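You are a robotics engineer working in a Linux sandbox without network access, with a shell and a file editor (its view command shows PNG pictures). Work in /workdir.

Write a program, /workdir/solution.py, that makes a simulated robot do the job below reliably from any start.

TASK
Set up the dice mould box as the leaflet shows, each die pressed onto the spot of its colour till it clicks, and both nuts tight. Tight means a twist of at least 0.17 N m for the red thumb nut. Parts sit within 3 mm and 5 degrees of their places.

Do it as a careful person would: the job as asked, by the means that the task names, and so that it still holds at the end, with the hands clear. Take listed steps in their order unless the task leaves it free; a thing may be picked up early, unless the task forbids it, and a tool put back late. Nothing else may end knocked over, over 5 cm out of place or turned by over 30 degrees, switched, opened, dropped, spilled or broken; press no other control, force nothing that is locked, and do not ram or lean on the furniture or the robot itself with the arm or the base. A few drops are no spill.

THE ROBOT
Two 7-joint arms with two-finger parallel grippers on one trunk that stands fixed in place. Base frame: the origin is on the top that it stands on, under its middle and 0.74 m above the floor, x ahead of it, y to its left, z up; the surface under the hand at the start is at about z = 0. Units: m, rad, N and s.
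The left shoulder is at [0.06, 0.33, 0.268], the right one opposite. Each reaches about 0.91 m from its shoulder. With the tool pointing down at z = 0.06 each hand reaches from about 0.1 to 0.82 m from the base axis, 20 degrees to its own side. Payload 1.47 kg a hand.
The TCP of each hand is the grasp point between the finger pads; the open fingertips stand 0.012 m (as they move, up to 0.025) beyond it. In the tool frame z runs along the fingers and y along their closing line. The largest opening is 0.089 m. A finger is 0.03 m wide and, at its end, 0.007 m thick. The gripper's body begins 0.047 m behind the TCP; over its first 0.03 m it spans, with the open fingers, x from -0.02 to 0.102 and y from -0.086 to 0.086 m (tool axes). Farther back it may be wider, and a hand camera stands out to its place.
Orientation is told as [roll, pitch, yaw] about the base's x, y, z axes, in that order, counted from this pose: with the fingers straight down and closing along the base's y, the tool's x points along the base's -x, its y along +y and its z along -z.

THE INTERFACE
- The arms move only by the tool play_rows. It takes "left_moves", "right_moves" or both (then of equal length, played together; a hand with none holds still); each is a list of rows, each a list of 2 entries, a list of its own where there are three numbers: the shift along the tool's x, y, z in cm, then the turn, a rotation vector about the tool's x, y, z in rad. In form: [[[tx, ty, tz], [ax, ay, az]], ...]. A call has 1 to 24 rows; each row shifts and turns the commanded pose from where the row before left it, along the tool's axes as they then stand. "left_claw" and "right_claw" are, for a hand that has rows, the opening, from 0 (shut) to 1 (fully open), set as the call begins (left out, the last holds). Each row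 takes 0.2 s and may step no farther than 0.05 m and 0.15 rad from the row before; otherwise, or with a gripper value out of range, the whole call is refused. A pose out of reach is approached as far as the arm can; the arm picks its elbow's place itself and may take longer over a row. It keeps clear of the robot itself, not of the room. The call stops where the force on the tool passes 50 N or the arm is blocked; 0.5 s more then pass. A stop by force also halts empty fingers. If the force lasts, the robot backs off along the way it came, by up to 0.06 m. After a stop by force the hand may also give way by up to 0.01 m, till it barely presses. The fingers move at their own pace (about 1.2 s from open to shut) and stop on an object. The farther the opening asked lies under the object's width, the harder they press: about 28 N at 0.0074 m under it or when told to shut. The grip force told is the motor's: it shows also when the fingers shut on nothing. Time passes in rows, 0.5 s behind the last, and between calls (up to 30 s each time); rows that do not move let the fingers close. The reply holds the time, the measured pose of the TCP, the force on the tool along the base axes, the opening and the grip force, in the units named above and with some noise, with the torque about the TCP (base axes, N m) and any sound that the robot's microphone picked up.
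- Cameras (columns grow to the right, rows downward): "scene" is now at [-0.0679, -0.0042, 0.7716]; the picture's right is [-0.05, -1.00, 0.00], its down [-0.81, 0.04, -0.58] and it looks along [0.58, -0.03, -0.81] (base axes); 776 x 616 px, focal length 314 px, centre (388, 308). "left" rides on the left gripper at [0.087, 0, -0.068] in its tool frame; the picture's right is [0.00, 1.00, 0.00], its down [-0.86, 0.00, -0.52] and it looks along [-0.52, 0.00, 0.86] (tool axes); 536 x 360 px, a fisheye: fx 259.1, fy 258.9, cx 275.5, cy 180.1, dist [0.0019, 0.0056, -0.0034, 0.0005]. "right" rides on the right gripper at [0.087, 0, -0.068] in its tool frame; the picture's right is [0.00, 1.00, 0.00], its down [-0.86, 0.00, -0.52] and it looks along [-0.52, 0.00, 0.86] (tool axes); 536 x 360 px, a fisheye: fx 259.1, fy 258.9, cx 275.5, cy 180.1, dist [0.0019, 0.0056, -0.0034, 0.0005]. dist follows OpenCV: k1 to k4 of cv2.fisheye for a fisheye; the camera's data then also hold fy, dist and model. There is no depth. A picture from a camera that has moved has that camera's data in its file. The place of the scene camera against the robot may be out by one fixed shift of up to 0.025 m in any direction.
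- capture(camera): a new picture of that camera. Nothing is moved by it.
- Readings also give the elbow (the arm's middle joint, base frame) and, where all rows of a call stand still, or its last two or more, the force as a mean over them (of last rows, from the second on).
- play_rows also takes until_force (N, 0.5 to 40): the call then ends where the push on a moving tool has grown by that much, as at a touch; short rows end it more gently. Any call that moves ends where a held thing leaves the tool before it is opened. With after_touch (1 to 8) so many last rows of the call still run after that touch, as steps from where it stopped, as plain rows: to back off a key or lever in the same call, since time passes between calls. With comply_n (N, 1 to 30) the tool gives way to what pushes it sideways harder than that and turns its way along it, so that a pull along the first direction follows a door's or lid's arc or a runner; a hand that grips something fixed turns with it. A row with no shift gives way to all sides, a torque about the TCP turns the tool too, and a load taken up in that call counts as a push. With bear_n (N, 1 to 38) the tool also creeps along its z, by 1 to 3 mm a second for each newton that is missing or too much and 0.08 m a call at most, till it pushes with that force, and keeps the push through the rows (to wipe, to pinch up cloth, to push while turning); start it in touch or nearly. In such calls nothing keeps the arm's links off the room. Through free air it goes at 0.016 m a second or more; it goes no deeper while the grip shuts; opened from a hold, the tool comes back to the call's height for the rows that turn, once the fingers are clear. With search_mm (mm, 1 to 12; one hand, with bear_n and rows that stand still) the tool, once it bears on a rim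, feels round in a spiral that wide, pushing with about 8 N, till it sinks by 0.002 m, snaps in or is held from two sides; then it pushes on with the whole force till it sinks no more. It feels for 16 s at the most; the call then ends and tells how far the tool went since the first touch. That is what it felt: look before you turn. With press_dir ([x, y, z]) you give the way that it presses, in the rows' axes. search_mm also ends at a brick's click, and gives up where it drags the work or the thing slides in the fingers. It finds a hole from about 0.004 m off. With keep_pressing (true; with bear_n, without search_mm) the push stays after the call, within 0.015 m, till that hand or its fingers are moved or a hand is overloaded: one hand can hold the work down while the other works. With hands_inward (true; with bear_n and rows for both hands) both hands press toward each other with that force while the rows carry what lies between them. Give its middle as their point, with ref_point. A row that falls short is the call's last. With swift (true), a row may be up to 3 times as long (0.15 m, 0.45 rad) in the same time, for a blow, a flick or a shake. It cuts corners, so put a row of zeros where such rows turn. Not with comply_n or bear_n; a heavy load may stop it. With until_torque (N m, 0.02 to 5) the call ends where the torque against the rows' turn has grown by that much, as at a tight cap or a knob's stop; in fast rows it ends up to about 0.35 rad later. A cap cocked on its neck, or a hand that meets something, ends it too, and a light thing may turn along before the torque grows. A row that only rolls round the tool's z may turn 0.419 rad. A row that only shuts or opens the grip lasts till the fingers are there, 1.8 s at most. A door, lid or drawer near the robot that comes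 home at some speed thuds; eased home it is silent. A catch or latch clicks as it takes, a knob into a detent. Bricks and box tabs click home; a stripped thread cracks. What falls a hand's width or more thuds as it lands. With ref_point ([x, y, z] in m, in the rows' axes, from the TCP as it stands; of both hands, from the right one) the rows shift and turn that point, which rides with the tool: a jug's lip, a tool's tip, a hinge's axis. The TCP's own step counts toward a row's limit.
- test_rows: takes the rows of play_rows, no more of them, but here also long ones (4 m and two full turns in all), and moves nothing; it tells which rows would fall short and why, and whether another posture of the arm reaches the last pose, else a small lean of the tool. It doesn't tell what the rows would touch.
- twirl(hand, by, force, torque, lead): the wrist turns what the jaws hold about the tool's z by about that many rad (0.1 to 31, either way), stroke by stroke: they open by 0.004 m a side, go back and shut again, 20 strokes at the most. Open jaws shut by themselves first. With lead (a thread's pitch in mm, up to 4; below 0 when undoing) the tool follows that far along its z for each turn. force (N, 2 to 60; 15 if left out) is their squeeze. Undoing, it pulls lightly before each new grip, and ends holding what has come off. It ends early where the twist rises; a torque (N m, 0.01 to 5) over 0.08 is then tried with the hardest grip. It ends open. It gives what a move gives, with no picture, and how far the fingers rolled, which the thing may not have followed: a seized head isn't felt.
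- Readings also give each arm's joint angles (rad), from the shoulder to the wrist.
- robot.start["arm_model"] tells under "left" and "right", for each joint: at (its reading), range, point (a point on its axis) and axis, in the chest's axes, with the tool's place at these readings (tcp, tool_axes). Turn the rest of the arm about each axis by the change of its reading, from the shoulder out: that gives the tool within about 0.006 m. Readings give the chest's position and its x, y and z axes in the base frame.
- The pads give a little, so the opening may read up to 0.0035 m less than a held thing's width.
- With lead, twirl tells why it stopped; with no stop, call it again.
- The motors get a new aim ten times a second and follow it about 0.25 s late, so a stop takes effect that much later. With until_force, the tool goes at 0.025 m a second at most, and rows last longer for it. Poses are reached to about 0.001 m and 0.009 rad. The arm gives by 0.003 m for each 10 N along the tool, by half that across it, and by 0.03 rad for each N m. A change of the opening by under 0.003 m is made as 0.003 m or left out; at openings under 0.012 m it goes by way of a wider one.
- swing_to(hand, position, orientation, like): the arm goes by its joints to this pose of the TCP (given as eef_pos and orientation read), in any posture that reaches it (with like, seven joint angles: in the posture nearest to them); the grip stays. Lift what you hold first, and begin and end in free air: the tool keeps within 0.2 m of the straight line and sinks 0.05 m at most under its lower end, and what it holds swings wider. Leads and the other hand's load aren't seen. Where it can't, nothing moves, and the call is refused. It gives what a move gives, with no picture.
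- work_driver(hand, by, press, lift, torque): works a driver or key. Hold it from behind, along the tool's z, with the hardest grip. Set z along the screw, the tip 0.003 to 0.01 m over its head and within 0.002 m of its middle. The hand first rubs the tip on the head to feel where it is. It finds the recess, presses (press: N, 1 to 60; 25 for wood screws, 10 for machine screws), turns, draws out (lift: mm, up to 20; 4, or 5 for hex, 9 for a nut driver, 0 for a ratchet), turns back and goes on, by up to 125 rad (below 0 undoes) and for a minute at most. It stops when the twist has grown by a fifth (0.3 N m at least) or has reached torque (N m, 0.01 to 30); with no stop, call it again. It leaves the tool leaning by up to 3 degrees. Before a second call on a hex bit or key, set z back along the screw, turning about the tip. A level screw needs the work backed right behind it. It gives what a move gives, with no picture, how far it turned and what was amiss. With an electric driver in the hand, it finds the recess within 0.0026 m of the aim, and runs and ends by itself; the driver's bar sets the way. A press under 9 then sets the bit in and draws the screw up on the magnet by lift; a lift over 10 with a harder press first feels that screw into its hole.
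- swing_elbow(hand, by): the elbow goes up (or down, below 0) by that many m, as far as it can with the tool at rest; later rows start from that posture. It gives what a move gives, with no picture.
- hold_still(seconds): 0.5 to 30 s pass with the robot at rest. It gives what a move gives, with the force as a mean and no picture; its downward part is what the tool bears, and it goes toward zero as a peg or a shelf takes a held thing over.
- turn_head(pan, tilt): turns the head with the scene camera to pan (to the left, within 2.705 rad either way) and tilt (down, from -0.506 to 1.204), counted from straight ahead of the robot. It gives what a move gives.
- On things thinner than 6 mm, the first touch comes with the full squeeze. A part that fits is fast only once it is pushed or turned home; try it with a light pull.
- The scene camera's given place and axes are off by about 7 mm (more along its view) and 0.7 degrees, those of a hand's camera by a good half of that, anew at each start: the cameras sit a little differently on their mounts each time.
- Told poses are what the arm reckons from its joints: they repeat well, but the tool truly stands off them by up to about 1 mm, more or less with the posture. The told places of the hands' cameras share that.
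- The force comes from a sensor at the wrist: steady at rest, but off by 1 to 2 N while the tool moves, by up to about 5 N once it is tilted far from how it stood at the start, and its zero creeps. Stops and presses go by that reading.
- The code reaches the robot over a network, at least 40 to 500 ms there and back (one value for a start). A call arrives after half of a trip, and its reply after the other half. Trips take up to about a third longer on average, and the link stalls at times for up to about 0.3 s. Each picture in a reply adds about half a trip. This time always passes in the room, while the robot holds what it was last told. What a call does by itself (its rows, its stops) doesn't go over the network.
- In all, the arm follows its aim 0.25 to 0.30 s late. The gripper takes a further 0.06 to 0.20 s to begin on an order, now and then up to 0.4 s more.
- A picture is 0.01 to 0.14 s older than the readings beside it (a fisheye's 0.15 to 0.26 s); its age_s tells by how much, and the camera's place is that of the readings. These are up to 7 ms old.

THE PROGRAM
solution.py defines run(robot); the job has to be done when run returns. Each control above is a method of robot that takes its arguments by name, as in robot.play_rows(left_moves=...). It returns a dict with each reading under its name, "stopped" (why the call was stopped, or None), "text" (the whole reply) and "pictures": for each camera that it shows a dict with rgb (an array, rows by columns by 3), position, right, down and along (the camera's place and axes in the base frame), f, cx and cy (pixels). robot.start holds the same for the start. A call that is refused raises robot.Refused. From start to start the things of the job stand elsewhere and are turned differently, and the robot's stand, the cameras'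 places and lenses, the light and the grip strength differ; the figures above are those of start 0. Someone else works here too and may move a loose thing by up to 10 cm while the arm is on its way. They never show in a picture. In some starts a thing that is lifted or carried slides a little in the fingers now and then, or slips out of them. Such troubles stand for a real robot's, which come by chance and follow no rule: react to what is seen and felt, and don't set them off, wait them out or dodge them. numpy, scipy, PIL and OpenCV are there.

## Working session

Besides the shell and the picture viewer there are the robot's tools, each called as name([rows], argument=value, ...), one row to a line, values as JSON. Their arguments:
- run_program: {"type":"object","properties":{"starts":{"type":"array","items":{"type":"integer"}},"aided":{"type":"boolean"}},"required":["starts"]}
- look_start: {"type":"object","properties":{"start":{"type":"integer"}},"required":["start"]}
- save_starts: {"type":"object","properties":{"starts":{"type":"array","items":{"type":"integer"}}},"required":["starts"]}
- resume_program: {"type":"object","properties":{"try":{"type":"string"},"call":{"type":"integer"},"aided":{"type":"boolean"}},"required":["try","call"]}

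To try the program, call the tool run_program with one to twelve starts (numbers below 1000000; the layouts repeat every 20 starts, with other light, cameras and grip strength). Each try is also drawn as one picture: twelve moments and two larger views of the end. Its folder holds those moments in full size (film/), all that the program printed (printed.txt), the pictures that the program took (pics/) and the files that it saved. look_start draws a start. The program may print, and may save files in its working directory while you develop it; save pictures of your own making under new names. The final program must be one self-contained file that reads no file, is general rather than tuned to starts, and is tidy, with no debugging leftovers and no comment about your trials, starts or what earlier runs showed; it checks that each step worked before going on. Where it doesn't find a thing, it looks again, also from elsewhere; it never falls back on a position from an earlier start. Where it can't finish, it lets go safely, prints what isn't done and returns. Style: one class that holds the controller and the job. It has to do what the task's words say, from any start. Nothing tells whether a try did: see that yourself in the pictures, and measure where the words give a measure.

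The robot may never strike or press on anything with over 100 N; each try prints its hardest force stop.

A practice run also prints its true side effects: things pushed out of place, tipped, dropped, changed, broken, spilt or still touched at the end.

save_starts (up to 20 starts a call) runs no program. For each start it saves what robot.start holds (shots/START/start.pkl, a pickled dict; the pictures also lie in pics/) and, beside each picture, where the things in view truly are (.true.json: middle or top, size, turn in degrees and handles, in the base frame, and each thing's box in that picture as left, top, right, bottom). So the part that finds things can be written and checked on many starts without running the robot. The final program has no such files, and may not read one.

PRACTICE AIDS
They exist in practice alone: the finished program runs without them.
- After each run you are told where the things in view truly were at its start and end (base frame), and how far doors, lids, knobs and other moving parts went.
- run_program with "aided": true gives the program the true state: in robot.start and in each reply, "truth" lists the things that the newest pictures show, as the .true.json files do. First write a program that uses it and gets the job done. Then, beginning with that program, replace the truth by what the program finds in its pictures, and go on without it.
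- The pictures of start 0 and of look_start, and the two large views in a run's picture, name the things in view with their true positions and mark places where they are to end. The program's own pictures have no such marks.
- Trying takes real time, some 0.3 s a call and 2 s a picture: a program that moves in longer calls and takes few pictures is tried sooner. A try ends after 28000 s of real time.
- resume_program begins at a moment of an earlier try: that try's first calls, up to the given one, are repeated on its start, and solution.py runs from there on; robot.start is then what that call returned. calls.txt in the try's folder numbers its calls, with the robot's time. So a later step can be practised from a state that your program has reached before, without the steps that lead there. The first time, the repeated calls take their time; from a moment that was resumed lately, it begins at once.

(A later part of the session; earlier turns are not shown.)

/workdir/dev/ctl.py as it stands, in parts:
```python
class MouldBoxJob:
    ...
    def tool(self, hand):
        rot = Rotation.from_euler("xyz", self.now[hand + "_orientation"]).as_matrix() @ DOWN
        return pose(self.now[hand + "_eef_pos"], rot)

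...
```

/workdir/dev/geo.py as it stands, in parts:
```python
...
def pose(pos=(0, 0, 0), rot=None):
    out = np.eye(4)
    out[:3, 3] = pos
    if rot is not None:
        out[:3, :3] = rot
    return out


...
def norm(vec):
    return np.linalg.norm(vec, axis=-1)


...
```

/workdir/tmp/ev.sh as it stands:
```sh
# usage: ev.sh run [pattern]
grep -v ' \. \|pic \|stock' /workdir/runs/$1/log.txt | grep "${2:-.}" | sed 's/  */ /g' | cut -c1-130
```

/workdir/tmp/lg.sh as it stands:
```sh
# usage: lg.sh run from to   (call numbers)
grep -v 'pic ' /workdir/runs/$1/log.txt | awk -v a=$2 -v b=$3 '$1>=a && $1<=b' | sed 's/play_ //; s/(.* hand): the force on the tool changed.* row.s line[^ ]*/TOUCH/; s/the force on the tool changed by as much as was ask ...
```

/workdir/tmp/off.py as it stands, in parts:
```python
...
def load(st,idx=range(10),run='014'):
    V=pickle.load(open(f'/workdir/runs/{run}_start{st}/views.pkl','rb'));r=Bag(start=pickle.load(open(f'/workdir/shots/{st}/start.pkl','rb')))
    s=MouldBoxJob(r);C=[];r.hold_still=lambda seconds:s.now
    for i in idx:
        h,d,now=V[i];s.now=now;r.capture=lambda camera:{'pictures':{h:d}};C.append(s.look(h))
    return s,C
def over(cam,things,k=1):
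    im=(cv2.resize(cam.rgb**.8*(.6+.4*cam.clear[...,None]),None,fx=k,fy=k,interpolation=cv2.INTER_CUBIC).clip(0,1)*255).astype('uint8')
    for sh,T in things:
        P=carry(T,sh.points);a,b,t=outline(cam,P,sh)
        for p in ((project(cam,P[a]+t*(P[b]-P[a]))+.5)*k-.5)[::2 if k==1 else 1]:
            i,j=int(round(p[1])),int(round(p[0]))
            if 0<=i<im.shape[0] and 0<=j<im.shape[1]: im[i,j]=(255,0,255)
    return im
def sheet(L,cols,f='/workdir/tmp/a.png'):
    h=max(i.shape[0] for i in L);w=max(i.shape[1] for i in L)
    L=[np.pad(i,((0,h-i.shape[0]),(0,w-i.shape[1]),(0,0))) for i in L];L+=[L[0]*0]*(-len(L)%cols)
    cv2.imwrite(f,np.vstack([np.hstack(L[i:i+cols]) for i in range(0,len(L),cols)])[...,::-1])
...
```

```bash
cd /workdir; sh tmp/lg.sh 018_start0 555 625 170; echo ------; sh tmp/lg.sh 018_start0 665 730 170
```

```text
 555 1016.8 . l 24 [545.2 95.8 99.4] F [-0.3 0.5 -0.6] w20.2 
 556 1018.2 . l 3 [566. 85.3 95.4] F [-0.2 0.5 -0.3] w20.2 
 558 1019.5 base True 0.92 [-0.2 -0. -0. ] -1.4
 558 1019.5 load post 1 0.76 seen 0.52 [-1.3 0.1 -0. -0.8 8.2 0.1] truth [ 0.9 -1.1 1.5]
 558 1019.5 lower_in left 0.007
 559 1021.7 . l 5 force=5 [566.2 84.5 82.4] F [-0.4 0.6 -0.6] w20.2 
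 560 1022.8 . l 1 [566. 84.2 82.5] F [-0.3 0.4 -0.2] w20.2 
 561 1023.8 . l 1 [567. 83.1 83.3] F [-0.2 0.7 -0.3] w20.2 
 562 1024.8 . l 1 [567. 84.2 82.9] F [-0.1 0.5 -0.5] w20.2 
 563 1027.1 . l 9 force=4 [566.5 84.5 75.8] F [-0.7 0.9 0.1] w20.2 row 7 (left hand): TOUCH
 564 1030.1 . l 2 ear_n=8 ch_mm=3 [566.1 83.9 69.5] F [-1.7 1.9 5.3] w20.2 row 2 (left hand): SANK; the commanded pose is now th 
 565 1031.1 . l 1 force=5 [566.3 83.8 69.5] F [-1.7 1.5 4.5] w20.2 
 565 1031.1 lower_in -> True
 566 1032.9 . l 1 _claw=0.29 [566.1 83.9 69.4] F [-0.2 0.4 0.4] w26.3 
 567 1034.3 . l 3 [566.8 83.7 103.1] F [-0.3 0.3 0. ] w26.3 
 567 1034.3 feel_top left 0.0
 568 1035.3 . l 1 _claw=0 [565.1 85.5 102. ] F [-0.2 0.1 0.2] w0.0 
 569 1036.3 . l 1 _claw=0 [565.6 85.8 101.6] F [-0.2 0.5 0.1] w0.0 
 570 1039.6 . l 12 force=3 [565.8 85.5 88.2] F [-0.2 0.2 0.6] w0.0 row 12 (left hand): TOUCH
 570 1039.6 feel_top -> -0.0010999999999999899
 571 1040.8 . l 2 [565.4 85.1 118.4] F [-0.4 0.4 -0.1] w0.0 
 571 1040.8 fill long wall
 571 1040.8 choose long wall left True 1.0 [488.3 274.6 64.6] open 20
 572 1042.9 . l 6 _claw=0.22 [487.2 275.3 114.8] F [-0.5 0.4 -0.3] w20.2 
 574 1044.2 inspect long wall 0.80 [0.3 3.7 2. ] truth [ 0.4 -4.3 -1.2]
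 574 1044.2 choose long wall left True 0.7 [488.6 278.3 66.6] open 20
 575 1045.9 . l 1 _claw=0.22 [488.2 278.2 106.7] F [-0.3 0.1 0.1] w20.2 
 576 1049.3 . l 13 force=5 [487.9 278.3 66.2] F [-0.2 0.6 0.1] w20.2 
 577 1050.7 . l 1 _claw=0 [488. 278.3 66.4] F [-0.2 0.5 0.2] w4.0 
 577 1050.7 put_in left long wall
 578 1056.9 . l 24 [545.2 -30.5 141.9] F [-0.3 0.6 -0.4] w4.0 
 580 1058.1 base True 0.96 [ 0.1 0.2 -0. ] -0.6
 580 1058.1 load long wall 1 0.77 seen 0.40 [ 0.8 -0.2 0. -2.4 -42.7 -1.7] truth [ 3.9 1.1 -7.9]
 580 1058.1 lower_in left 0.05
 581 1060.4 . l 5 force=5 [544.4 -31.8 130.3] F [-1. 0.6 3. ] w4.0 
 582 1061.4 . l 1 [544.4 -31.5 130.3] F [-0.9 -0.3 3.4] w4.0 
 583 1062.3 . l 1 [544.5 -31.3 129.8] F [-1.5 0.1 4.5] w4.0 
 584 1064.1 . l 9 force=4 [545. -31.6 129.1] F [-0.3 0.4 1. ] w4.0 row 5 (left hand): TOUCH
 585 1081.0 . l 2 ear_n=8 ch_mm=3 [545.4 -29.2 118.5] F [-1.3 -0.1 7.2] w4.0 row 2 (left hand): SANK; the commanded pose is now th 
 586 1082.5 . l 20 force=5 [545.8 -29.6 118. ] F [-0.2 0.3 0.9] w4.0 row 4 (left hand): TOUCH
 587 1087.5 . l 2 ear_n=8 ch_mm=3 [545.4 -31. 105.7] F [-1.8 -0.2 5.7] w4.0 row 2 (left hand): SANK; the commanded pose is now th 
 588 1089.0 . l 15 force=5 [545.7 -31.8 105.2] F [-0.5 0.1 0.7] w4.0 row 4 (left hand): TOUCH
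 589 1098.2 . l 2 ear_n=8 ch_mm=3 [545.9 -26.4 100.5] F [-1.1 0.1 7.4] w4.0 row 2 (left hand): SANK; the commanded pose is now th 
 589 1098.2 lower_in -> False
 590 1099.8 . l 4 [543.8 -31.4 142. ] F [-0.2 0.4 -0.2] w4.0 
 592 1101.0 base True 0.95 [-0. -0. -0.] 0.0
 592 1101.0 load long wall 1 0.79 seen 0.41 [ 0.6 0.1 0. -7.9 -1.9 5.6] truth [ 6.3 2.5 -4.9]
 592 1101.0 lower_in left 0.05
 593 1103.3 . l 5 force=5 [543.8 -31.7 129.2] F [-0.3 0.5 -0.3] w4.0 
 594 1106.1 . l 9 force=4 [544.1 -31.8 116.5] F [-0.5 0.4 -0.2] w4.0 
 595 1109.5 . l 19 force=5 [543.9 -31.5 91.1] F [-0.2 -0.1 0.5] w4.0 row 14 (left hand): TOUCH
 596 1127.0 . l 2 ear_n=8 ch_mm=3 [540.3 -32.5 84.4] F [-0.3 0.1 7.4] w4.0 
 597 1128.4 . l 6 force=5 [539.8 -32.8 84.3] F [-0.4 -0.9 1. ] w4.0 row 4 (left hand): TOUCH
 598 1145.8 . l 2 ear_n=8 ch_mm=3 [542.6 -31.6 79.5] F [1.1 0.3 7.5] w4.0 
 599 1147.2 . l 4 force=5 [541.6 -31.7 79.7] F [ 0. -0.4 0.6] w4.0 row 3 (left hand): TOUCH
 600 1164.6 . l 2 ear_n=8 ch_mm=3 [542.2 -32.2 79. ] F [0.7 0.3 7.7] w4.0 
 600 1164.6 lower_in -> False
 601 1166.6 . l 6 [545.3 -28.7 136. ] F [-0.2 0.6 -0.2] w4.0 
 603 1167.9 base True 0.96 [-0.4 0.2 0. ] -0.7
 603 1167.9 load long wall 1 0.85 seen 0.41 [ -0. -0.1 0. -1. -18.1 -6. ] truth [ 4.4 1.3 -4.5]
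 603 1167.9 lower_in left 0.05
 604 1169.7 . l 3 force=5 [542.7 -31.6 128.4] F [-0.3 0.5 0. ] w4.0 
 605 1170.6 . l 1 [542.7 -31.5 129.8] F [ 0. 0.5 -0.1] w4.0 
 606 1171.6 . l 1 [543.3 -31.7 128.3] F [-0.1 0.5 -0.3] w4.0 
 607 1174.1 . l 9 force=4 [543.5 -31.6 116.5] F [-0.3 0.7 -0.1] w4.0 
 608 1178.0 . l 19 force=5 [542.9 -31.9 86.7] F [-0.2 1. 0.9] w4.0 row 16 (left hand): TOUCH
 609 1195.4 . l 2 ear_n=8 ch_mm=3 [541.7 -33. 82.6] F [0.2 0.2 7.6] w4.0 
 610 1196.8 . l 5 force=5 [541.9 -33.5 82.6] F [-0.5 0.9 1. ] w4.0 row 3 (left hand): TOUCH
 611 1214.2 . l 2 ear_n=8 ch_mm=3 [543.6 -36.1 81.7] F [-0.1 1.6 7.8] w4.3 
 611 1214.2 lower_in -> False
 612 1216.2 . l 6 [543.4 -30.3 137.4] F [ 0. 0.4 -0.5] w4.0 
 612 1216.2 !! put_in the long wall part does not go into its seat
 612 1216.2 !! fill the long wall part does not go into its seat
 612 1216.2 free_hands
 613 1217.7 . l 4 [541.1 -31.5 177.6] F [ 0. 0.5 -0.4] w4.0 
 613 1217.7 set_down left
 614 1223.2 . l 21 [ 554.5 -149.9 74.6] F [-0.5 0.8 -0.1] w4.0 
 615 1226.6 . l 16 force=2.5 [ 555.8 -149.8 59.2] F [-0.6 0.9 0.9] w4.0 row 13 (left hand): TOUCH
 616 1227.8 . l 1 _claw=0.18 [ 555.8 -149.8 59. ] F [-0.5 0.9 0.1] w15.8 
 617 1229.3 . l 4 [ 526.1 -149.4 100.4] F [-0.3 0.9 0. ] w15.8 
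 617 1229.3 survey long wall
 618 1234.1 . l 19 _claw=0 [460.1 459.2 321.7] F [-0.3 0.9 0. ] w0.0 
 621 1238.1 . l 8 _claw=0 [543.3 199. 320.4] F [0.4 0.9 0.3] w0.0 
 624 1241.3 . l 4 _claw=0 [440.4 109.2 319.8] F [-0.3 0.7 0.2] w0.0 
------
 666 1300.2 . l 1 [305.8 535.4 339.7] F [ 0. 0.4 -0.3] w0.0 
 667 1302.0 . r 5 _claw=0 [ 459.8 -459.9 319.7] F [0. 0. 0.2] w0.0 
 670 1306.1 . r 8 _claw=0 [ 543.2 -200.9 319.8] F [0.2 0.1 0.2] w0.0 
 673 1310.3 . r 4 _claw=0 [ 442.1 -110.6 320.4] F [-0.1 0. 0.1] w0.0 
 676 1314.1 . r 5 _claw=0 [ 272.5 -118. 329.9] F [0.1 0.2 0.1] w0.0 
 679 1320.1 . r 14 _claw=0 [ 306.3 -535.4 329.6] F [0. 0.2 0. ] w0.0 
 682 1322.8 . r 1 [ 305.6 -535.3 339.6] F [ 0.1 0.1 -0.1] w0.0 
 682 1322.8 base True 0.41 [-0. -0.1 -0. ] -0.1
 682 1322.8 stock frame [ 435 -300 6] 0.82 z1.0 | long wall [ 582 -154 2] 0.78 z0.0 | long wall [432 276 29] 0.80 z1.0 | short wall [491 409 28] 0.92 z1.0 | short wall [4
 682 1322.8 fill long wall
 682 1322.8 choose long wall left True 1.4 [432.1 275.7 64.7] open 20
 683 1328.6 . l 10 _claw=0.22 [431.9 275.4 114.8] F [-0.3 0.7 0. ] w20.2 
 685 1329.9 inspect long wall 0.82 [-0. -4.1 1.1] truth [ 0.9 3.4 -0.4]
 685 1329.9 choose long wall left True 0.8 [432.1 271.6 65.8] open 20
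 686 1331.5 . l 1 _claw=0.22 [432. 271.3 105.7] F [-0.1 0.8 0.2] w20.2 
 687 1334.9 . l 13 force=5 [432. 270.9 65.4] F [-0.3 0.4 -0.1] w20.2 
 688 1336.6 . l 1 _claw=0 [432. 271.1 65.5] F [-0.1 0.7 -0. ] w4.0 
 688 1336.6 put_in left long wall
 689 1340.7 . l 14 [544.4 -30.7 141.7] F [-0.3 0.4 -0.3] w4.0 
 691 1341.9 base True 0.96 [ 0. 0.3 -0. ] -1.3
 691 1341.9 load long wall 1 0.87 seen 0.42 [ 2.4 -0.2 0. -1.9 24. 2.1] truth [ 0.5 -0.5 -0.3]
 691 1341.9 lower_in left 0.05
 692 1344.2 . l 5 force=5 [543.5 -31.3 128.1] F [-0.2 0.7 -0.2] w4.0 
 693 1345.2 . l 1 [543.8 -31.3 129.4] F [-0.1 0.5 -0.2] w4.0 
 694 1347.8 . l 9 force=4 [543.4 -31.9 116.1] F [-0.2 0.8 -0.3] w4.0 
 695 1351.5 . l 19 force=5 [543.6 -32.6 89.4] F [-0.6 0.1 0.6] w4.0 row 14 (left hand): TOUCH
 696 1357.2 . l 2 ear_n=8 ch_mm=3 [540.1 -36.4 79.1] F [-1.5 -0.9 6.1] w4.0 row 2 (left hand): SANK; the commanded pose is now th 
 697 1358.6 . l 3 force=5 [540.2 -36.9 79.1] F [-0.9 0.4 0.6] w4.0 row 3 (left hand): TOUCH
 698 1376.0 . l 2 ear_n=8 ch_mm=3 [541.6 -37.5 78.2] F [-1.8 1.4 7.5] w4.3 
 698 1376.0 lower_in -> False
 699 1378.0 . l 6 [546.5 -29.3 137.3] F [-0.5 0.5 -0.5] w4.0 
 701 1379.3 base True 0.97 [ 0.1 0. -0. ] -1.2
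 701 1379.3 load long wall 1 0.91 seen 0.42 [ 0.9 -0.2 -0. 12.4 -27. 2.7] truth [ 0.1 -0.6 -0.2]
 701 1379.3 lower_in left 0.05
 702 1381.2 . l 3 force=5 [542.9 -32.5 130.2] F [-0.3 0.5 -0.3] w4.0 
 703 1382.2 . l 1 [542.9 -31.1 128.6] F [-0.2 0.5 -0.4] w4.0 
 704 1383.2 . l 1 [543. -32.5 128.8] F [-0.2 0.3 -0.3] w4.0 
 705 1385.8 . l 9 force=4 [542.4 -32.2 116.6] F [-0.4 0.4 -0.2] w4.0 
 706 1389.9 . l 19 force=5 [542.2 -33.2 81.5] F [-0.4 0.6 0.3] w4.0 row 17 (left hand): TOUCH
 707 1407.3 . l 2 ear_n=8 ch_mm=3 [542.9 -32.4 76.2] F [-0.7 1.5 7.4] w4.0 
 708 1408.7 . l 3 force=5 [543.1 -32.4 76.2] F [-1.2 -0.1 0.3] w4.0 row 3 (left hand): TOUCH
 708 1408.7 lower_in -> True
 709 1409.9 . l 1 _claw=0.13 [543.5 -30.5 76.1] F [-0.5 0.3 0.1] w11.9 
 710 1411.3 . l 3 [541.5 -31.7 110.6] F [-0.2 0.6 -0.1] w11.9 
 710 1411.3 feel_top left 0.0
 711 1412.7 . l 1 _claw=0 [548.7 -27.2 101.6] F [-0.4 0.5 0.2] w0.0 
 712 1413.7 . l 1 _claw=0 [548.8 -27.3 101.6] F [-0.2 0.5 0. ] w0.0 
 713 1416.4 . l 12 force=3 [549. -27.7 92.6] F [-0.3 0.5 1. ] w0.0 row 9 (left hand): TOUCH
 713 1416.4 feel_top -> 0.0031999999999999945
 714 1417.5 . l 2 [548.5 -27.3 122.5] F [-0.1 0.3 0. ] w0.0 
 714 1417.5 !! put_in the long wall part is not home
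 714 1417.5 !! fill the long wall part is not home
 714 1417.5 free_hands
 715 1419.1 . l 4 [548.5 -27.3 163.1] F [-0.2 0.6 0. ] w0.0 
 716 1423.4 . l 17 [306.4 536. 339.8] F [-0.3 0.6 0. ] w0.0 
 716 1423.4 survey long wall
 717 1425.4 . l 5 _claw=0 [460.6 459.6 319.7] F [-0.3 0.6 0. ] w0.0 
 720 1429.5 . l 8 _claw=0 [543.6 200.2 320.3] F [0.1 0.6 0.3] w0.0 
 723 1433.5 . l 4 _claw=0 [441.7 110.6 319.5] F [-0.1 0.6 0.2] w0.0 
 726 1437.1 . l 5 _claw=0 [273. 118.8 329.5] F [0. 0.3 0.4] w0.0 
 729 1442.5 . l 14 _claw=0 [307.6 536.9 330.1] F [0. 0.4 0.1] w0.0 
```

```bash
cd /workdir; sh tmp/ev.sh 018_start11 | tail -70; ls runs/018_start11 runs/012_start0
```

```text
 515 1019.4 lower_in -> True
 517 1022.2 feel_top left 0.0
 520 1027.9 feel_top -> -0.0011999999999999927
 521 1029.2 fill post
 521 1029.2 choose post left True 0.6 [572.4 262.6 63.2] open 36
 524 1033.1 inspect post 0.82 [-0.4 -0.4 -0. ] truth [ 0. -0.3 0.8]
 524 1033.1 choose post left True 0.2 [572. 262.3 63.1] open 36
 527 1039.8 put_in left post
 530 1046.4 base True 0.95 [-0. -0.3 -0. ] 1.1
 530 1046.4 load post 1 0.80 seen 0.50 [ 0.7 -0.1 0. 4.5 -25.8 -1. ] truth [-0.3 -0.4 0.7]
 530 1046.4 lower_in left 0.007
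 535 1056.3 lower_in -> True
 537 1059.3 feel_top left 0.0
 540 1064.7 feel_top -> -0.0013999999999999846
 541 1065.8 fill long wall
 541 1065.8 choose long wall left True 0.8 [451.7 151.2 63.1] open 20
 544 1070.3 inspect long wall 0.96 [0.1 5.1 2.2] truth [ 0.2 -6.3 0.1]
 544 1070.3 choose long wall left True 0.3 [451.8 156.3 65.3] open 20
 547 1077.1 put_in left long wall
 550 1081.5 base True 0.96 [ 0.1 0.4 -0. ] -0.4
 550 1081.5 load long wall 1 0.66 seen 0.40 [ 1.8 0.3 -0. 7.1 52.6 -0.6] truth [ 2.9 -1.7 0.3]
 550 1081.5 lower_in left 0.05
 556 1104.7 lower_in -> True
 558 1107.8 feel_top left 0.0
 561 1113.7 feel_top -> -0.0019000000000000128
 562 1114.9 fill long wall
 562 1114.9 choose long wall left True 0.8 [508.4 151.3 64.5] open 20
 565 1118.8 inspect long wall 0.95 [-0.5 4.5 1.3] truth [ 0.1 -5.8 -0.4]
 565 1118.8 choose long wall left True 0.3 [507.9 155.8 65.8] open 20
 568 1125.4 put_in left long wall
 571 1131.2 base True 0.95 [ 0.3 -0.1 -0. ] 0.4
 571 1131.2 load long wall 1 0.75 seen 0.42 [ 2.6 -0.1 -0. -1.3 80.4 4.9] truth [ 0.5 -0.9 -1. ]
 571 1131.2 lower_in left 0.05
 578 1161.6 lower_in -> True
 580 1164.4 feel_top left 0.0
 583 1170.3 feel_top -> -0.00180000000000001
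 584 1171.7 fill short wall
 584 1171.7 choose short wall left True 7.0 [508.3 285.9 64.1] open 20
 587 1176.6 inspect short wall 0.86 [-0.6 -1.3 1.3] truth [0.3 0.4 0. ]
 587 1176.6 choose short wall left True 6.3 [507.7 284.6 65.4] open 20
 590 1183.4 meeting ('7.9', array([490. , 483.9, 109.7]), array([-0., -1., 0.])) cpu 0.6
 590 1183.4 hand_over left 
 591 1188.5 !! hand_over stopped in row 19 (left hand): the arm was blocked; the commanded pose is now the measured one
 591 1188.5 !! fill stopped in row 19 (left hand): the arm was blocked; the commanded pose is now the measured one
 591 1188.5 free_hands
 592 1189.7 !! free_hands stopped in row 2 (left hand): the arm was blocked (forearm on something outside); the commanded pose is 
 592 1189.7 free_hands
 593 1190.9 !! free_hands stopped in row 2 (left hand): the arm was blocked (forearm on something outside); the commanded pose is 
 593 1190.9 free_hands
 594 1192.0 !! free_hands stopped in row 3 (left hand): the arm was blocked; the commanded pose is now the measured one
 594 1192.0 free_hands
 595 1193.2 !! free_hands stopped in row 2 (left hand): the arm was blocked; the commanded pose is now the measured one
Traceback (most recent call last):
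 File "solution.py", line 1515, in run
 try: job.work()
 ~~~~~~~~^^
 File "solution.py", line 1426, in work
 self.free_hands()
 ~~~~~~~~~~~~~~~^^
 File "solution.py", line 1502, in method
 r = getattr(Plain, name)(s, *a, **k)
 File "solution.py", line 1405, in free_hands
 self.move(hand, backed(arm.aim, 0.04), 0.015)
 ~~~~~~~~~^^^^^^^^^^^^^^^^^^^^^^^^^^^^^^^^^^^^
 File "solution.py", line 681, in move
 return self.play(hand, self.line(self.arms[hand].aim, target, step), **options)
 ~~~~~~~~~^^^^^^^^^^^^^^^^^^^^^^^^^^^^^^^^^^^^^^^^^^^^^^^^^^^^^^^^^^^^^^^
 File "solution.py", line 665, in play
 raise RuntimeError(stop)
RuntimeError: stopped in row 2 (left hand): the arm was blocked; the commanded pose is now the measured one
runs/012_start0:
calls.txt
f0.png
f1.png
f2.png
f3.png
f4.png
film.png
n0.png
n1.png
o0.png
o1.png
printed.txt
r0.png
r1.png
solution.py
w0.png
w1.png
w2.png
w3.png
x0.png
x1.png
x2.png
x3.png
y0.png
y1.png
y2.png
y3.png

runs/018_start11:
calls.txt
film
film.png
log.txt
pics
printed.txt
solution.py
views0.pkl
views1.pkl
```

```bash
cd /workdir; export OMP_NUM_THREADS=1 OPENBLAS_NUM_THREADS=1; cat > tmp/y1.py <<'E'
exec(open('/workdir/tmp/ld.py').read())
r=Run('018_start0')
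P=[(n,l) for n,l in r.pics('load') if 'wall' in l]
print(P)
L=[]
for n,l in P[:6]:
    j=r.restore(n); c=r.cam(n); h=c.hand; ld=j.arms[h].load
    im=over(c,[],2); im=im[:520,270:830]
    L.append(label(np.ascontiguousarray(im),l[:12]))
sheet(L,3)
E
python tmp/y1.py
```

```text
[(87, '580 1058.1     load long wall 1 0.77 seen 0.40 [  0.8  -0.2   0.   -2.4 -42.7  -1.7] truth [ 3.9  1.1 -7.9]'), (88, '592 1101.0     load long wall 1 0.79 seen 0.41 [ 0.6  0.1  0.  -7.9 -1.9  5.6] truth [ 6.3  2.5 -4.9]'), (89, '603 1167.9     load long wall 1 0.85 seen 0.41 [ -0.   -0.1   0.   -1.  -18.1  -6. ] truth [ 4.4  1.3 -4.5]'), (111, '691 1341.9     load long wall 1 0.87 seen 0.42 [ 2.4 -0.2  0.  -1.9 24.   2.1] truth [ 0.5 -0.5 -0.3]'), (112, '701 1379.3     load long wall 1 0.91 seen 0.42 [  0.9  -0.2  -0.   12.4 -27.    2.7] truth [ 0.1 -0.6 -0.2]'), (124, '757 1486.2     load long wall 1 0.55 seen 0.24 [-2.5 -0.2 -5.2  7.9 11.9 -6.9] truth [  6.2   3.5 -66.6]'), (125, '761 1490.7     load long wall 1 0.57 seen 0.26 [ 0.8 -0.1 -0.   8.2 30.  -0.7] truth [ -1.   -1.9 -63.9]'), (126, '765 1495.0     load long wall 1 0.56 seen 0.26 [ 0.6 -0.1 -0.  10.6 18.3 -0.2] truth [ -2.4  -1.9 -63.9]')]
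```

View /workdir/tmp/a.png

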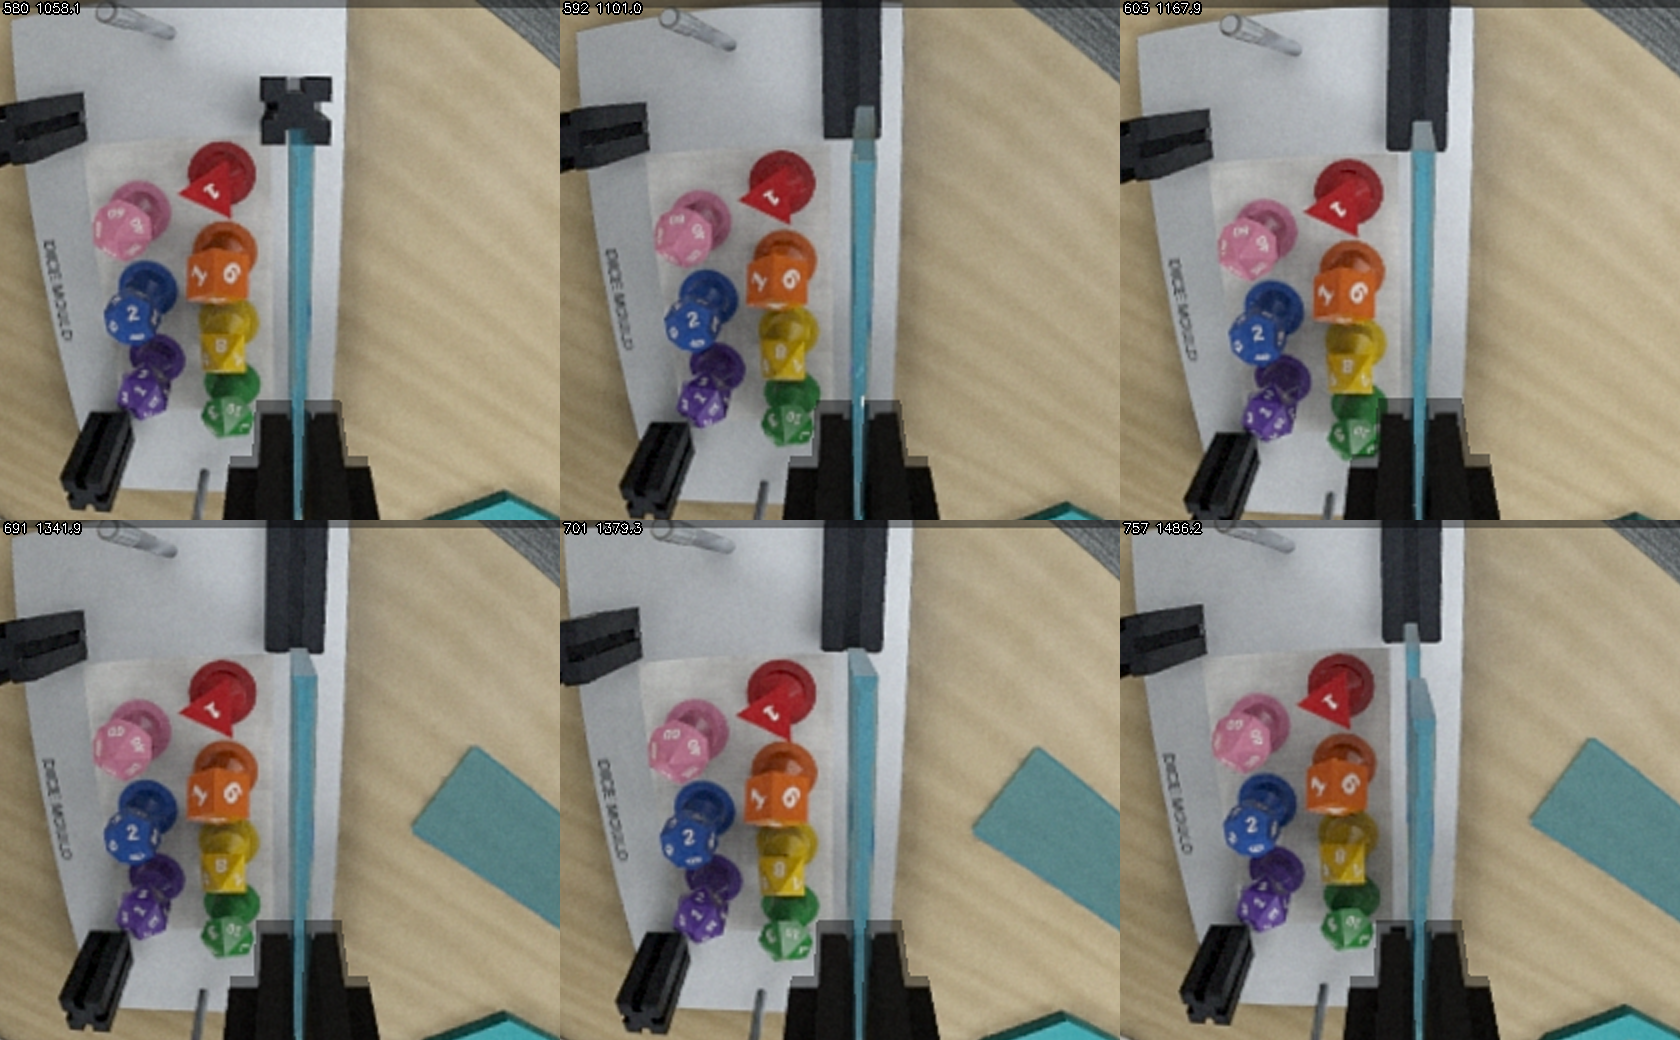

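```bash
cd /workdir; grep -H "left the tool\|slipped" runs/01[3-8]*/log.txt | grep -v '!!' | cut -c1-220; echo; for d in runs/01[4-8]*; do echo $d $(grep -c ' put_in [lr]' $d/log.txt 2>/dev/null) $(grep -c ' hand_over [lr]' $d/log.txt 2>/dev/null); done; grep -h "load " runs/018*/log.txt | sed 's/  */ /g' | cut -c1-120 | awk '{print}' | head -120
```

```text
runs/018_start0/log.txt: 389  701.3     . play_ l 13  [464.4  61.8 100.4] F [-0.2  0.7  0.2] w0.0 stopped in row 9 (left hand): the held thing left the tool; the commanded pose is now the measured one  
runs/018_start0/log.txt: 431  767.9     . play_ l 17  [327.4 180.7  99.9] F [-0.1  0.3  0.3] w0.0 stopped in row 5 (left hand): the held thing left the tool; the commanded pose is now the measured one  

runs/014_start0
runs/014_start11
runs/014_start14
runs/014_start16
runs/014_start18
runs/014_start19
runs/014_start2
runs/014_start3
runs/014_start5
runs/014_start7
runs/015_start0 2 2
runs/015_start11 6 6
runs/015_start18 0 0
runs/015_start5 1 1
runs/016_start5
runs/017_start18
runs/018_start0 16 9
runs/018_start11 13 8
runs/018_start14 3 3
runs/018_start18 0 0
runs/018_start3 0 0
runs/018_start5 0 0
 85 135.2 load green 1 0.81 seen 0.59 [ 0.3 0.2 0. 7.4 -2.4 -18.5] truth [0.1 0.2 0.4]
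 89 142.8 load green 2 0.69 seen 0.75 [ 0.2 0.1 0.1 1.4 0.9 -5.2] truth [0.2 0.1 0.3]
 101 167.8 load green 1 0.71 seen 0.76 [ 0.1 -0.1 0. 6.6 -15.2 6.5] truth [-0.1 0.2 0.1]
 119 198.4 load yellow 1 0.87 seen 0.75 [ 0.6 0.3 -0. -4.7 -12.2 5.8] truth [ 0.8 -0.5 0.1]
 123 204.1 load yellow 2 0.76 seen 0.83 [ 0.2 -0.2 -0.2 7.6 3.4 6.1] truth [ 0.7 -0.6 -0.1]
 136 232.1 load yellow 1 0.53 seen 0.55 [ -1.2 0.5 -0. -42.7 -5.1 -2.5] truth [0.4 0.3 0.9]
 158 273.9 load orange 1 0.82 seen 0.63 [ 0. -0.1 0.1 -27.9 -6.1 1.9] truth [ 0.1 -0.6 -0.9]
 162 281.2 load orange 2 0.74 seen 0.76 [-0.3 0. 0.1 13.1 1.4 2.8] truth [ 0.1 0.3 -0.6]
 175 305.6 load orange 1 0.57 seen 0.61 [ 0.9 0.1 0. 0.5 -27.9 -3.8] truth [ 0. -0. 0.2]
 198 349.4 load red 1 0.62 seen 0.77 [ 0.2 -0.3 -0. 11.3 -11.3 15. ] truth [ 0.6 0.4 -0.7]
 203 359.4 load red 2 0.59 seen 0.85 [ 0.1 -0.1 -0. -5.7 5.8 -16.1] truth [ 0.9 0.4 -1. ]
 214 382.3 load red 1 0.32 seen 0.75 [ 0.2 1. 0. -60.6 -5.3 -6.6] truth [-0.3 -0.5 0.6]
 244 435.8 load purple 1 0.64 seen 0.58 [ 0.7 -0.4 0. -13. 0.1 7.3] truth 
 249 445.5 load purple 2 0.56 seen 0.73 [ 0.4 -0.5 0.3 24.6 17.9 15. ] truth 
 260 468.3 load purple 1 0.67 seen 0.66 [ 1.2 0. 0. -5.3 -11.5 0.7] truth 
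 292 527.4 load blue 1 0.80 seen 0.55 [ 0. -0.2 0. -21.5 11.3 12.8] truth [ 0.8 0.1 -0.3]
 296 533.1 load blue 2 0.67 seen 0.74 [ 0.2 0.2 -0. -23.8 9.7 -1.5] truth [ 0.6 0.1 -0.6]
 308 560.8 load blue 1 0.54 seen 0.70 [ 0.2 -0.1 -0. 11.5 -3.1 10.1] truth [ 0.5 -0.4 -0.1]
 328 598.0 load pink 1 0.03 seen 0.27 [ 0.1 -0. 0. -0. 1.1 0.9] truth [-0.2 -0.7 0.1]
 332 606.3 load pink 2 0.40 seen 0.57 [ 1. -0.1 -0.5 28.5 -4.1 -26.5] truth [0.2 0.3 0.4]
 344 626.8 load pink 1 0.70 seen 0.79 [-0.7 0.1 0. -3.6 -2.9 17.1] truth [ 1.2 0.3 -0. ]
 371 671.5 load post 1 0.80 seen 0.52 [ 0.2 -0.3 -0. 6.7 -18.3 -1.1] truth [1. 0.3 1. ]
 474 835.5 load post 1 0.80 seen 0.52 [ 0.4 0.1 -0. -1.4 -25.3 0.5] truth [ 0.6 -0.1 0.2]
 506 912.6 load post 1 0.63 seen 0.53 [ 0.3 0.3 0.1 3. 22.4 5.4] truth [ 0.7 -0.1 0.5]
 510 919.0 load post 2 0.51 seen 0.71 [-0.2 -0.1 0.3 0.7 -2.8 -2. ] truth [ 0.7 -0.9 0.1]
 522 946.9 load post 1 0.86 seen 0.41 [ -0. -0.3 -0. 7.1 -17.9 -1.7] truth [0.4 0.4 1. ]
 541 982.2 load post 1 0.73 seen 0.65 [-1.2 -0.3 -0. -1.1 9.2 -1. ] truth [1. 0.6 0.5]
 545 988.2 load post 2 0.49 seen 0.78 [ 0.3 -0.2 -0.8 -1.6 -27.5 1.2] truth [1. 0.8 0.5]
 558 1019.5 load post 1 0.76 seen 0.52 [-1.3 0.1 -0. -0.8 8.2 0.1] truth [ 0.9 -1.1 1.5]
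 580 1058.1 load long wall 1 0.77 seen 0.40 [ 0.8 -0.2 0. -2.4 -42.7 -1.7] truth [ 3.9 1.1 -7.9]
 592 1101.0 load long wall 1 0.79 seen 0.41 [ 0.6 0.1 0. -7.9 -1.9 5.6] truth [ 6.3 2.5 -4.9]
 603 1167.9 load long wall 1 0.85 seen 0.41 [ -0. -0.1 0. -1. -18.1 -6. ] truth [ 4.4 1.3 -4.5]
 691 1341.9 load long wall 1 0.87 seen 0.42 [ 2.4 -0.2 0. -1.9 24. 2.1] truth [ 0.5 -0.5 -0.3]
 701 1379.3 load long wall 1 0.91 seen 0.42 [ 0.9 -0.2 -0. 12.4 -27. 2.7] truth [ 0.1 -0.6 -0.2]
 757 1486.2 load long wall 1 0.55 seen 0.24 [-2.5 -0.2 -5.2 7.9 11.9 -6.9] truth [ 6.2 3.5 -66.6]
 761 1490.7 load long wall 1 0.57 seen 0.26 [ 0.8 -0.1 -0. 8.2 30. -0.7] truth [ -1. -1.9 -63.9]
 765 1495.0 load long wall 1 0.56 seen 0.26 [ 0.6 -0.1 -0. 10.6 18.3 -0.2] truth [ -2.4 -1.9 -63.9]
 85 135.8 load green 1 0.54 seen 0.27 [ -0.3 0.2 -0. -2.8 -18.5 -6.9] truth [ 0.2 0. -0. ]
 89 144.3 load green 2 0.62 seen 0.60 [-0.1 0.1 -0.1 13.7 15.7 35.8] truth [-0.5 -0.4 0.1]
 153 258.5 load green 1 0.55 seen 0.73 [ 0.2 0.2 0. 1. -23.4 4.2] truth [-1.3 0.9 0.3]
 185 326.3 load yellow 1 0.79 seen 0.67 [ 0.4 -0. -0.1 -9.5 23.1 13.4] truth [-1.2 -0.1 -0.2]
 189 333.2 load yellow 2 0.55 seen 0.80 [ -0.1 0. 0. 1.4 -16.9 -1.1] truth [-1.2 -0.2 0.1]
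 203 359.7 load yellow 1 0.40 seen 0.52 [-0. 0.1 -0. 1.2 8.3 -0.9] truth [-0.9 -0.3 0.6]
 225 403.1 load orange 1 0.66 seen 0.30 [ -0.1 0. 0. -14.2 -35.1 -15.7] truth [ 0.5 0.3 -0.4]
 230 413.0 load orange 2 0.68 seen 0.58 [-0.9 0.2 0.8 17.2 17.5 37.3] truth [-0.7 -0.9 -0.2]
 239 430.5 load orange 1 0.74 seen 0.63 [-0. 0.1 -0. -4.5 -2.2 -1.3] truth [-1.3 0.3 -0.7]
 270 486.4 load red 1 0.58 seen 0.78 [ -0.7 0.4 -0. 10.4 -42.4 1.7] truth [-1.1 0.5 0.5]
 274 491.8 load red 2 0.43 seen 0.85 [ 0.5 0.3 -0.8 2.3 0.5 -3.4] truth [-1. 0.6 -1.2]
 285 523.7 load red 1 0.62 seen 0.83 [ -0.6 1.1 0. -22. -17.7 -58.2] truth [ 0.1 -1.3 -0.1]
 307 583.0 load purple 1 0.71 seen 0.54 [ -0.2 0.2 0. 30.9 16.4 -19.9] truth 
 312 592.9 load purple 2 0.56 seen 0.73 [ -0.6 -0.1 0.1 24.1 -20.5 -0.6] truth 
 323 616.7 load purple 1 0.63 seen 0.65 [ 0.1 -0.4 0. -7.3 -20.9 8.7] truth 
 356 687.0 load blue 1 0.10 seen 0.20 [ 0.1 -0. 0. -0.4 12.4 -10.3] truth [-0.3 -0.6 -0.2]
 360 693.8 load blue 2 0.45 seen 0.58 [ -0.7 0.2 0.4 -12.7 -8.6 -5.3] truth [-0.7 -0.1 -0.5]
 372 714.4 load blue 1 0.71 seen 0.75 [ 1.3 0.2 0. -5.1 -43.9 3.1] truth [-1. 0.2 0.1]
 414 801.1 load pink 1 0.03 seen 0.27 [-0.1 0. -0. -0. -1.1 -0.7] truth [-0.8 -1. -0.4]
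 418 806.9 load pink 2 0.34 seen 0.61 [ -1.1 0.3 -0.1 33.7 34.8 -13.5] truth [-0.3 -2.2 -0.6]
 429 829.7 load pink 1 0.79 seen 0.77 [ 1.3 -0.3 0. 44.8 22.1 4.9] truth [-2.8 -0.1 -2.3]
 437 857.9 load pink 1 0.59 seen 0.70 [ 1. -0.7 0. 61.8 82.5 -5.9] truth [-2.1 -1.5 -1.4]
 467 913.3 load post 1 0.73 seen 0.50 [ 0.1 0.1 0. -0.4 -37.3 0.1] truth [-0.6 0.9 -0.2]
 488 965.0 load post 1 0.71 seen 0.52 [ 0.8 -0. 0. 1.7 -32.5 -0.4] truth [-1.2 0.7 0.3]
 510 1009.3 load post 1 0.82 seen 0.51 [ 0.5 -0.1 -0. 2.4 -20.8 -0.3] truth [ 0.1 -0.1 0.8]
 530 1046.4 load post 1 0.80 seen 0.50 [ 0.7 -0.1 0. 4.5 -25.8 -1. ] truth [-0.3 -0.4 0.7]
 550 1081.5 load long wall 1 0.66 seen 0.40 [ 1.8 0.3 -0. 7.1 52.6 -0.6] truth [ 2.9 -1.7 0.3]
 571 1131.2 load long wall 1 0.75 seen 0.42 [ 2.6 -0.1 -0. -1.3 80.4 4.9] truth [ 0.5 -0.9 -1. ]
 85 163.2 load green 1 0.87 seen 0.60 [ 1.1 -0. 0.1 43.1 35.8 9.8] truth [ 0.4 -0.3 -1.6]
 89 172.9 load green 2 0.63 seen 0.75 [-0.5 0. 0.4 12.9 -9.4 -4.3] truth [ 0.4 -0.5 -0.7]
 102 201.9 load green 1 0.54 seen 0.73 [ 0.7 0.1 0. 10.5 -17.1 -9. ] truth [-0.5 -0.1 -0.3]
 120 238.1 load yellow 1 0.74 seen 0.57 [ -0.1 0.1 -0. -27.9 -2.9 33.1] truth [-0.2 -0.8 0. ]
 124 244.7 load yellow 2 0.63 seen 0.75 [-0.2 0.3 -0.1 -9.2 3.6 3.2] truth [-0.4 -0.6 -0.1]
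 137 272.5 load yellow 1 0.52 seen 0.56 [ 0.1 0.3 0. -2.7 9.7 -3.4] truth [ 0.7 -0.4 1. ]
 157 313.7 load orange 1 0.83 seen 0.70 [-0.1 0. 0. -9.7 -6.4 3.3] truth [-0.1 -0.3 -0.2]
 161 321.3 load orange 2 0.60 seen 0.81 [ 0.1 0. -0.1 2.7 5.2 -1.7] truth [-0.1 -0.3 -0.4]
 174 347.9 load orange 1 0.76 seen 0.88 [-3.2 -0.5 4. -6.7 41.5 7. ] truth [2.6 2. 4.1]
```

```bash
cd /workdir; cat runs/018_start0/printed.txt | cut -c1-400 | head -60; sh tmp/lg.sh 018_start0 382 392 200; sh tmp/lg.sh 018_start0 424 433 200
```

```text
Setback: stopped in row 9 (left hand): the held thing left the tool; the commanded pose is now the measured one
Setback: stopped in row 5 (left hand): the held thing left the tool; the commanded pose is now the measured one
Setback: the long wall part does not go into its seat
Setback: the long wall part is not home
Setback: the long wall part does not go into its seat
Not done: the long wall part, the long wall part, the short wall part, the short wall part, the frame part, the nut part, the nut part, tightening the nuts.
t=1558 calls=805 pics=136 cpu=125
 382 688.2 . l 2 [481.2 -67.6 118.7] F [-0.2 0.2 0.3] w0.0 
 382 688.2 fill post
 382 688.2 choose post left True 0.5 [538.6 184.1 63.3] open 36
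 383 690.6 . l 7 _claw=0.41 [537.4 184.2 113.9] F [-0.3 0.6 0.1] w36.0 
 385 691.8 inspect post 0.71 [ 1.6 0.1 -0.2] truth [ 0.8 -0.2 0.9]
 385 691.8 choose post left True 0.2 [540.2 184.2 63.1] open 36
 386 693.6 . l 2 _claw=0.41 [538.6 184.4 103.6] F [-0.5 0.5 0.1] w36.0 
 387 697.1 . l 13 force=5 [538.8 184.3 63.3] F [-0.2 0.2 0.6] w36.0 
 388 698.7 . l 1 _claw=0 [538.8 184.2 63.4] F [-0.2 0.3 0.5] w20.2 
 388 698.7 put_in left post
 389 701.3 . l 13 [464.4 61.8 100.4] F [-0.2 0.7 0.2] w0.0 row 9 (left hand): the held thing left the tool; the commanded pose is now the measured one 
 389 701.3 !! put_in row 9 (left hand): the held thing left the tool; the commanded pose is now the measured one
 389 701.3 !! fill row 9 (left hand): the held thing left the tool; the commanded pose is now the measured one
 389 701.3 free_hands
 390 703.1 . l 4 [464.1 62.3 140.8] F [-0.2 0.3 0.1] w0.0 
 391 706.9 . l 15 [304.9 536.2 339.9] F [-0.4 0.5 0.3] w0.0 
 392 708.7 . swing l 0 [305.4 535. 340. ] F [0. 0.3 0.2] w0.0 
 392 708.7 survey post
 424 751.4 . r 1 [ 305.6 -536. 340. ] F [0.2 0.5 0.2] w0.0 
 424 751.4 base True 0.48 [-0.2 -0.3 -0. ] 0.6
 424 751.4 stock frame [ 434 -300 6] 0.82 z1.0 | long wall [488 275 29] 0.86 z1.0 | long wall [432 275 29] 0.79 z1.0 | short wall [491 410 28] 0.88 z1.0 | short wall [435 411 28] 0.80 z1.0 | post [461
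 424 751.4 fill post
 424 751.4 choose post left True 0.7 [337.8 214.7 63.1] open 36
 425 757.6 . l 11 _claw=0.41 [337.7 213.6 113. ] F [-0.3 0.5 0.2] w36.0 
 427 758.9 inspect post 0.68 [ 0.4 -0.2 0. ] truth [-0.2 -0.4 0.8]
 427 758.9 choose post left True 0.3 [338.2 214.4 63.1] open 36
 428 760.5 . l 1 _claw=0.41 [338.4 214.3 102.8] F [-0.2 0. 0.1] w36.0 
 429 763.9 . l 13 force=5 [338.6 214.8 62.6] F [-0.1 0. 0.3] w36.0 
 430 765.6 . l 1 _claw=0 [338.7 214.8 62.7] F [-0.1 0.2 0.3] w20.2 
 430 765.6 put_in left post
 431 767.9 . l 17 [327.4 180.7 99.9] F [-0.1 0.3 0.3] w0.0 row 5 (left hand): the held thing left the tool; the commanded pose is now the measured one 
 431 767.9 !! put_in row 5 (left hand): the held thing left the tool; the commanded pose is now the measured one
 431 767.9 !! fill row 5 (left hand): the held thing left the tool; the commanded pose is now the measured one
 431 767.9 free_hands
 432 769.5 . l 4 [327.5 180.5 139.9] F [-0.1 0.2 0.1] w0.0 
 433 772.5 . l 11 [304.6 536.7 340. ] F [-0.4 0. 0.1] w0.0 
 433 772.5 survey post
```

```bash
cd /workdir; export OMP_NUM_THREADS=1 OPENBLAS_NUM_THREADS=1; cat > tmp/y2.py <<'E'
exec(open('/workdir/tmp/ld.py').read())
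L=[]
for run in ('018_start0','018_start11'):
    r=Run(run)
    for n,l in [(n,l) for n,l in r.pics('load') if 'wall' in l][:1 if run[-1]=='0' else 2]:
        j=r.restore(n); c=r.cam(n)
        im=cv2.resize((c.rgb[15:115,232:332]**0.5).clip(0,1),None,fx=5,fy=5,interpolation=cv2.INTER_CUBIC).clip(0,1)
        L.append(label((im*255).astype('uint8'),l[:12]))
    for n,l in [(n,l) for n,l in r.pics('inspect') if 'wall' in l][:2 if run[-1]=='0' else 1]:
        j=r.restore(n); c=r.cam(n)
        t=min([t for t in j.loose if 'wall' in t.kind],key=lambda t:norm(t.pose[:2,3]-c.tool[:2,3]))
        L.append(label(over(c,[(t.rests[0].look,t.pose)],2)[:500,300:800].copy(),l[:12]))
sheet(L,3)
E
python tmp/y2.py; python - <<'E'
import json,glob,numpy as np
for s in range(20):
    T={}
    for f in glob.glob(f'/workdir/shots/{s}/**/*.true.json',recursive=True):
        d=json.load(open(f)); d=d if isinstance(d,list) else d.get('things',d)
        for t in d: T[t['name']]=t
    P={k:np.array(v.get('centre',v.get('top',[0,0,0]))) for k,v in T.items()}
    if s==0: print(list(P))
    b=[k for k in P if 'base' in k]; r=[k for k in P if 'rack' in k]
    print(s,'base',[(P[k][:2].round(2).tolist(),T[k].get('turn',T[k].get('yaw'))) for k in b],'rack',[(P[k][:2].round(2).tolist(),T[k].get('turn',T[k].get('yaw'))) for k in r],'ymax %.2f %.2f'%(min(p[1] for k,p in P.items() if 'mb' in k),max(p[1] for k,p in P.items() if 'mb' in k)))
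E
```

```text
['mould base', 'grooved post', 'long acrylic wall', 'short acrylic wall', 'clamp frame', 'red four-sided die', 'orange six-sided die', 'yellow eight-sided die', 'green ten-sided die', 'pink percentile die', 'blue twelve-sided die']Traceback (most recent call last):
  File "<stdin>", line 10, in <module>
ValueError: min() iterable argument is empty
```

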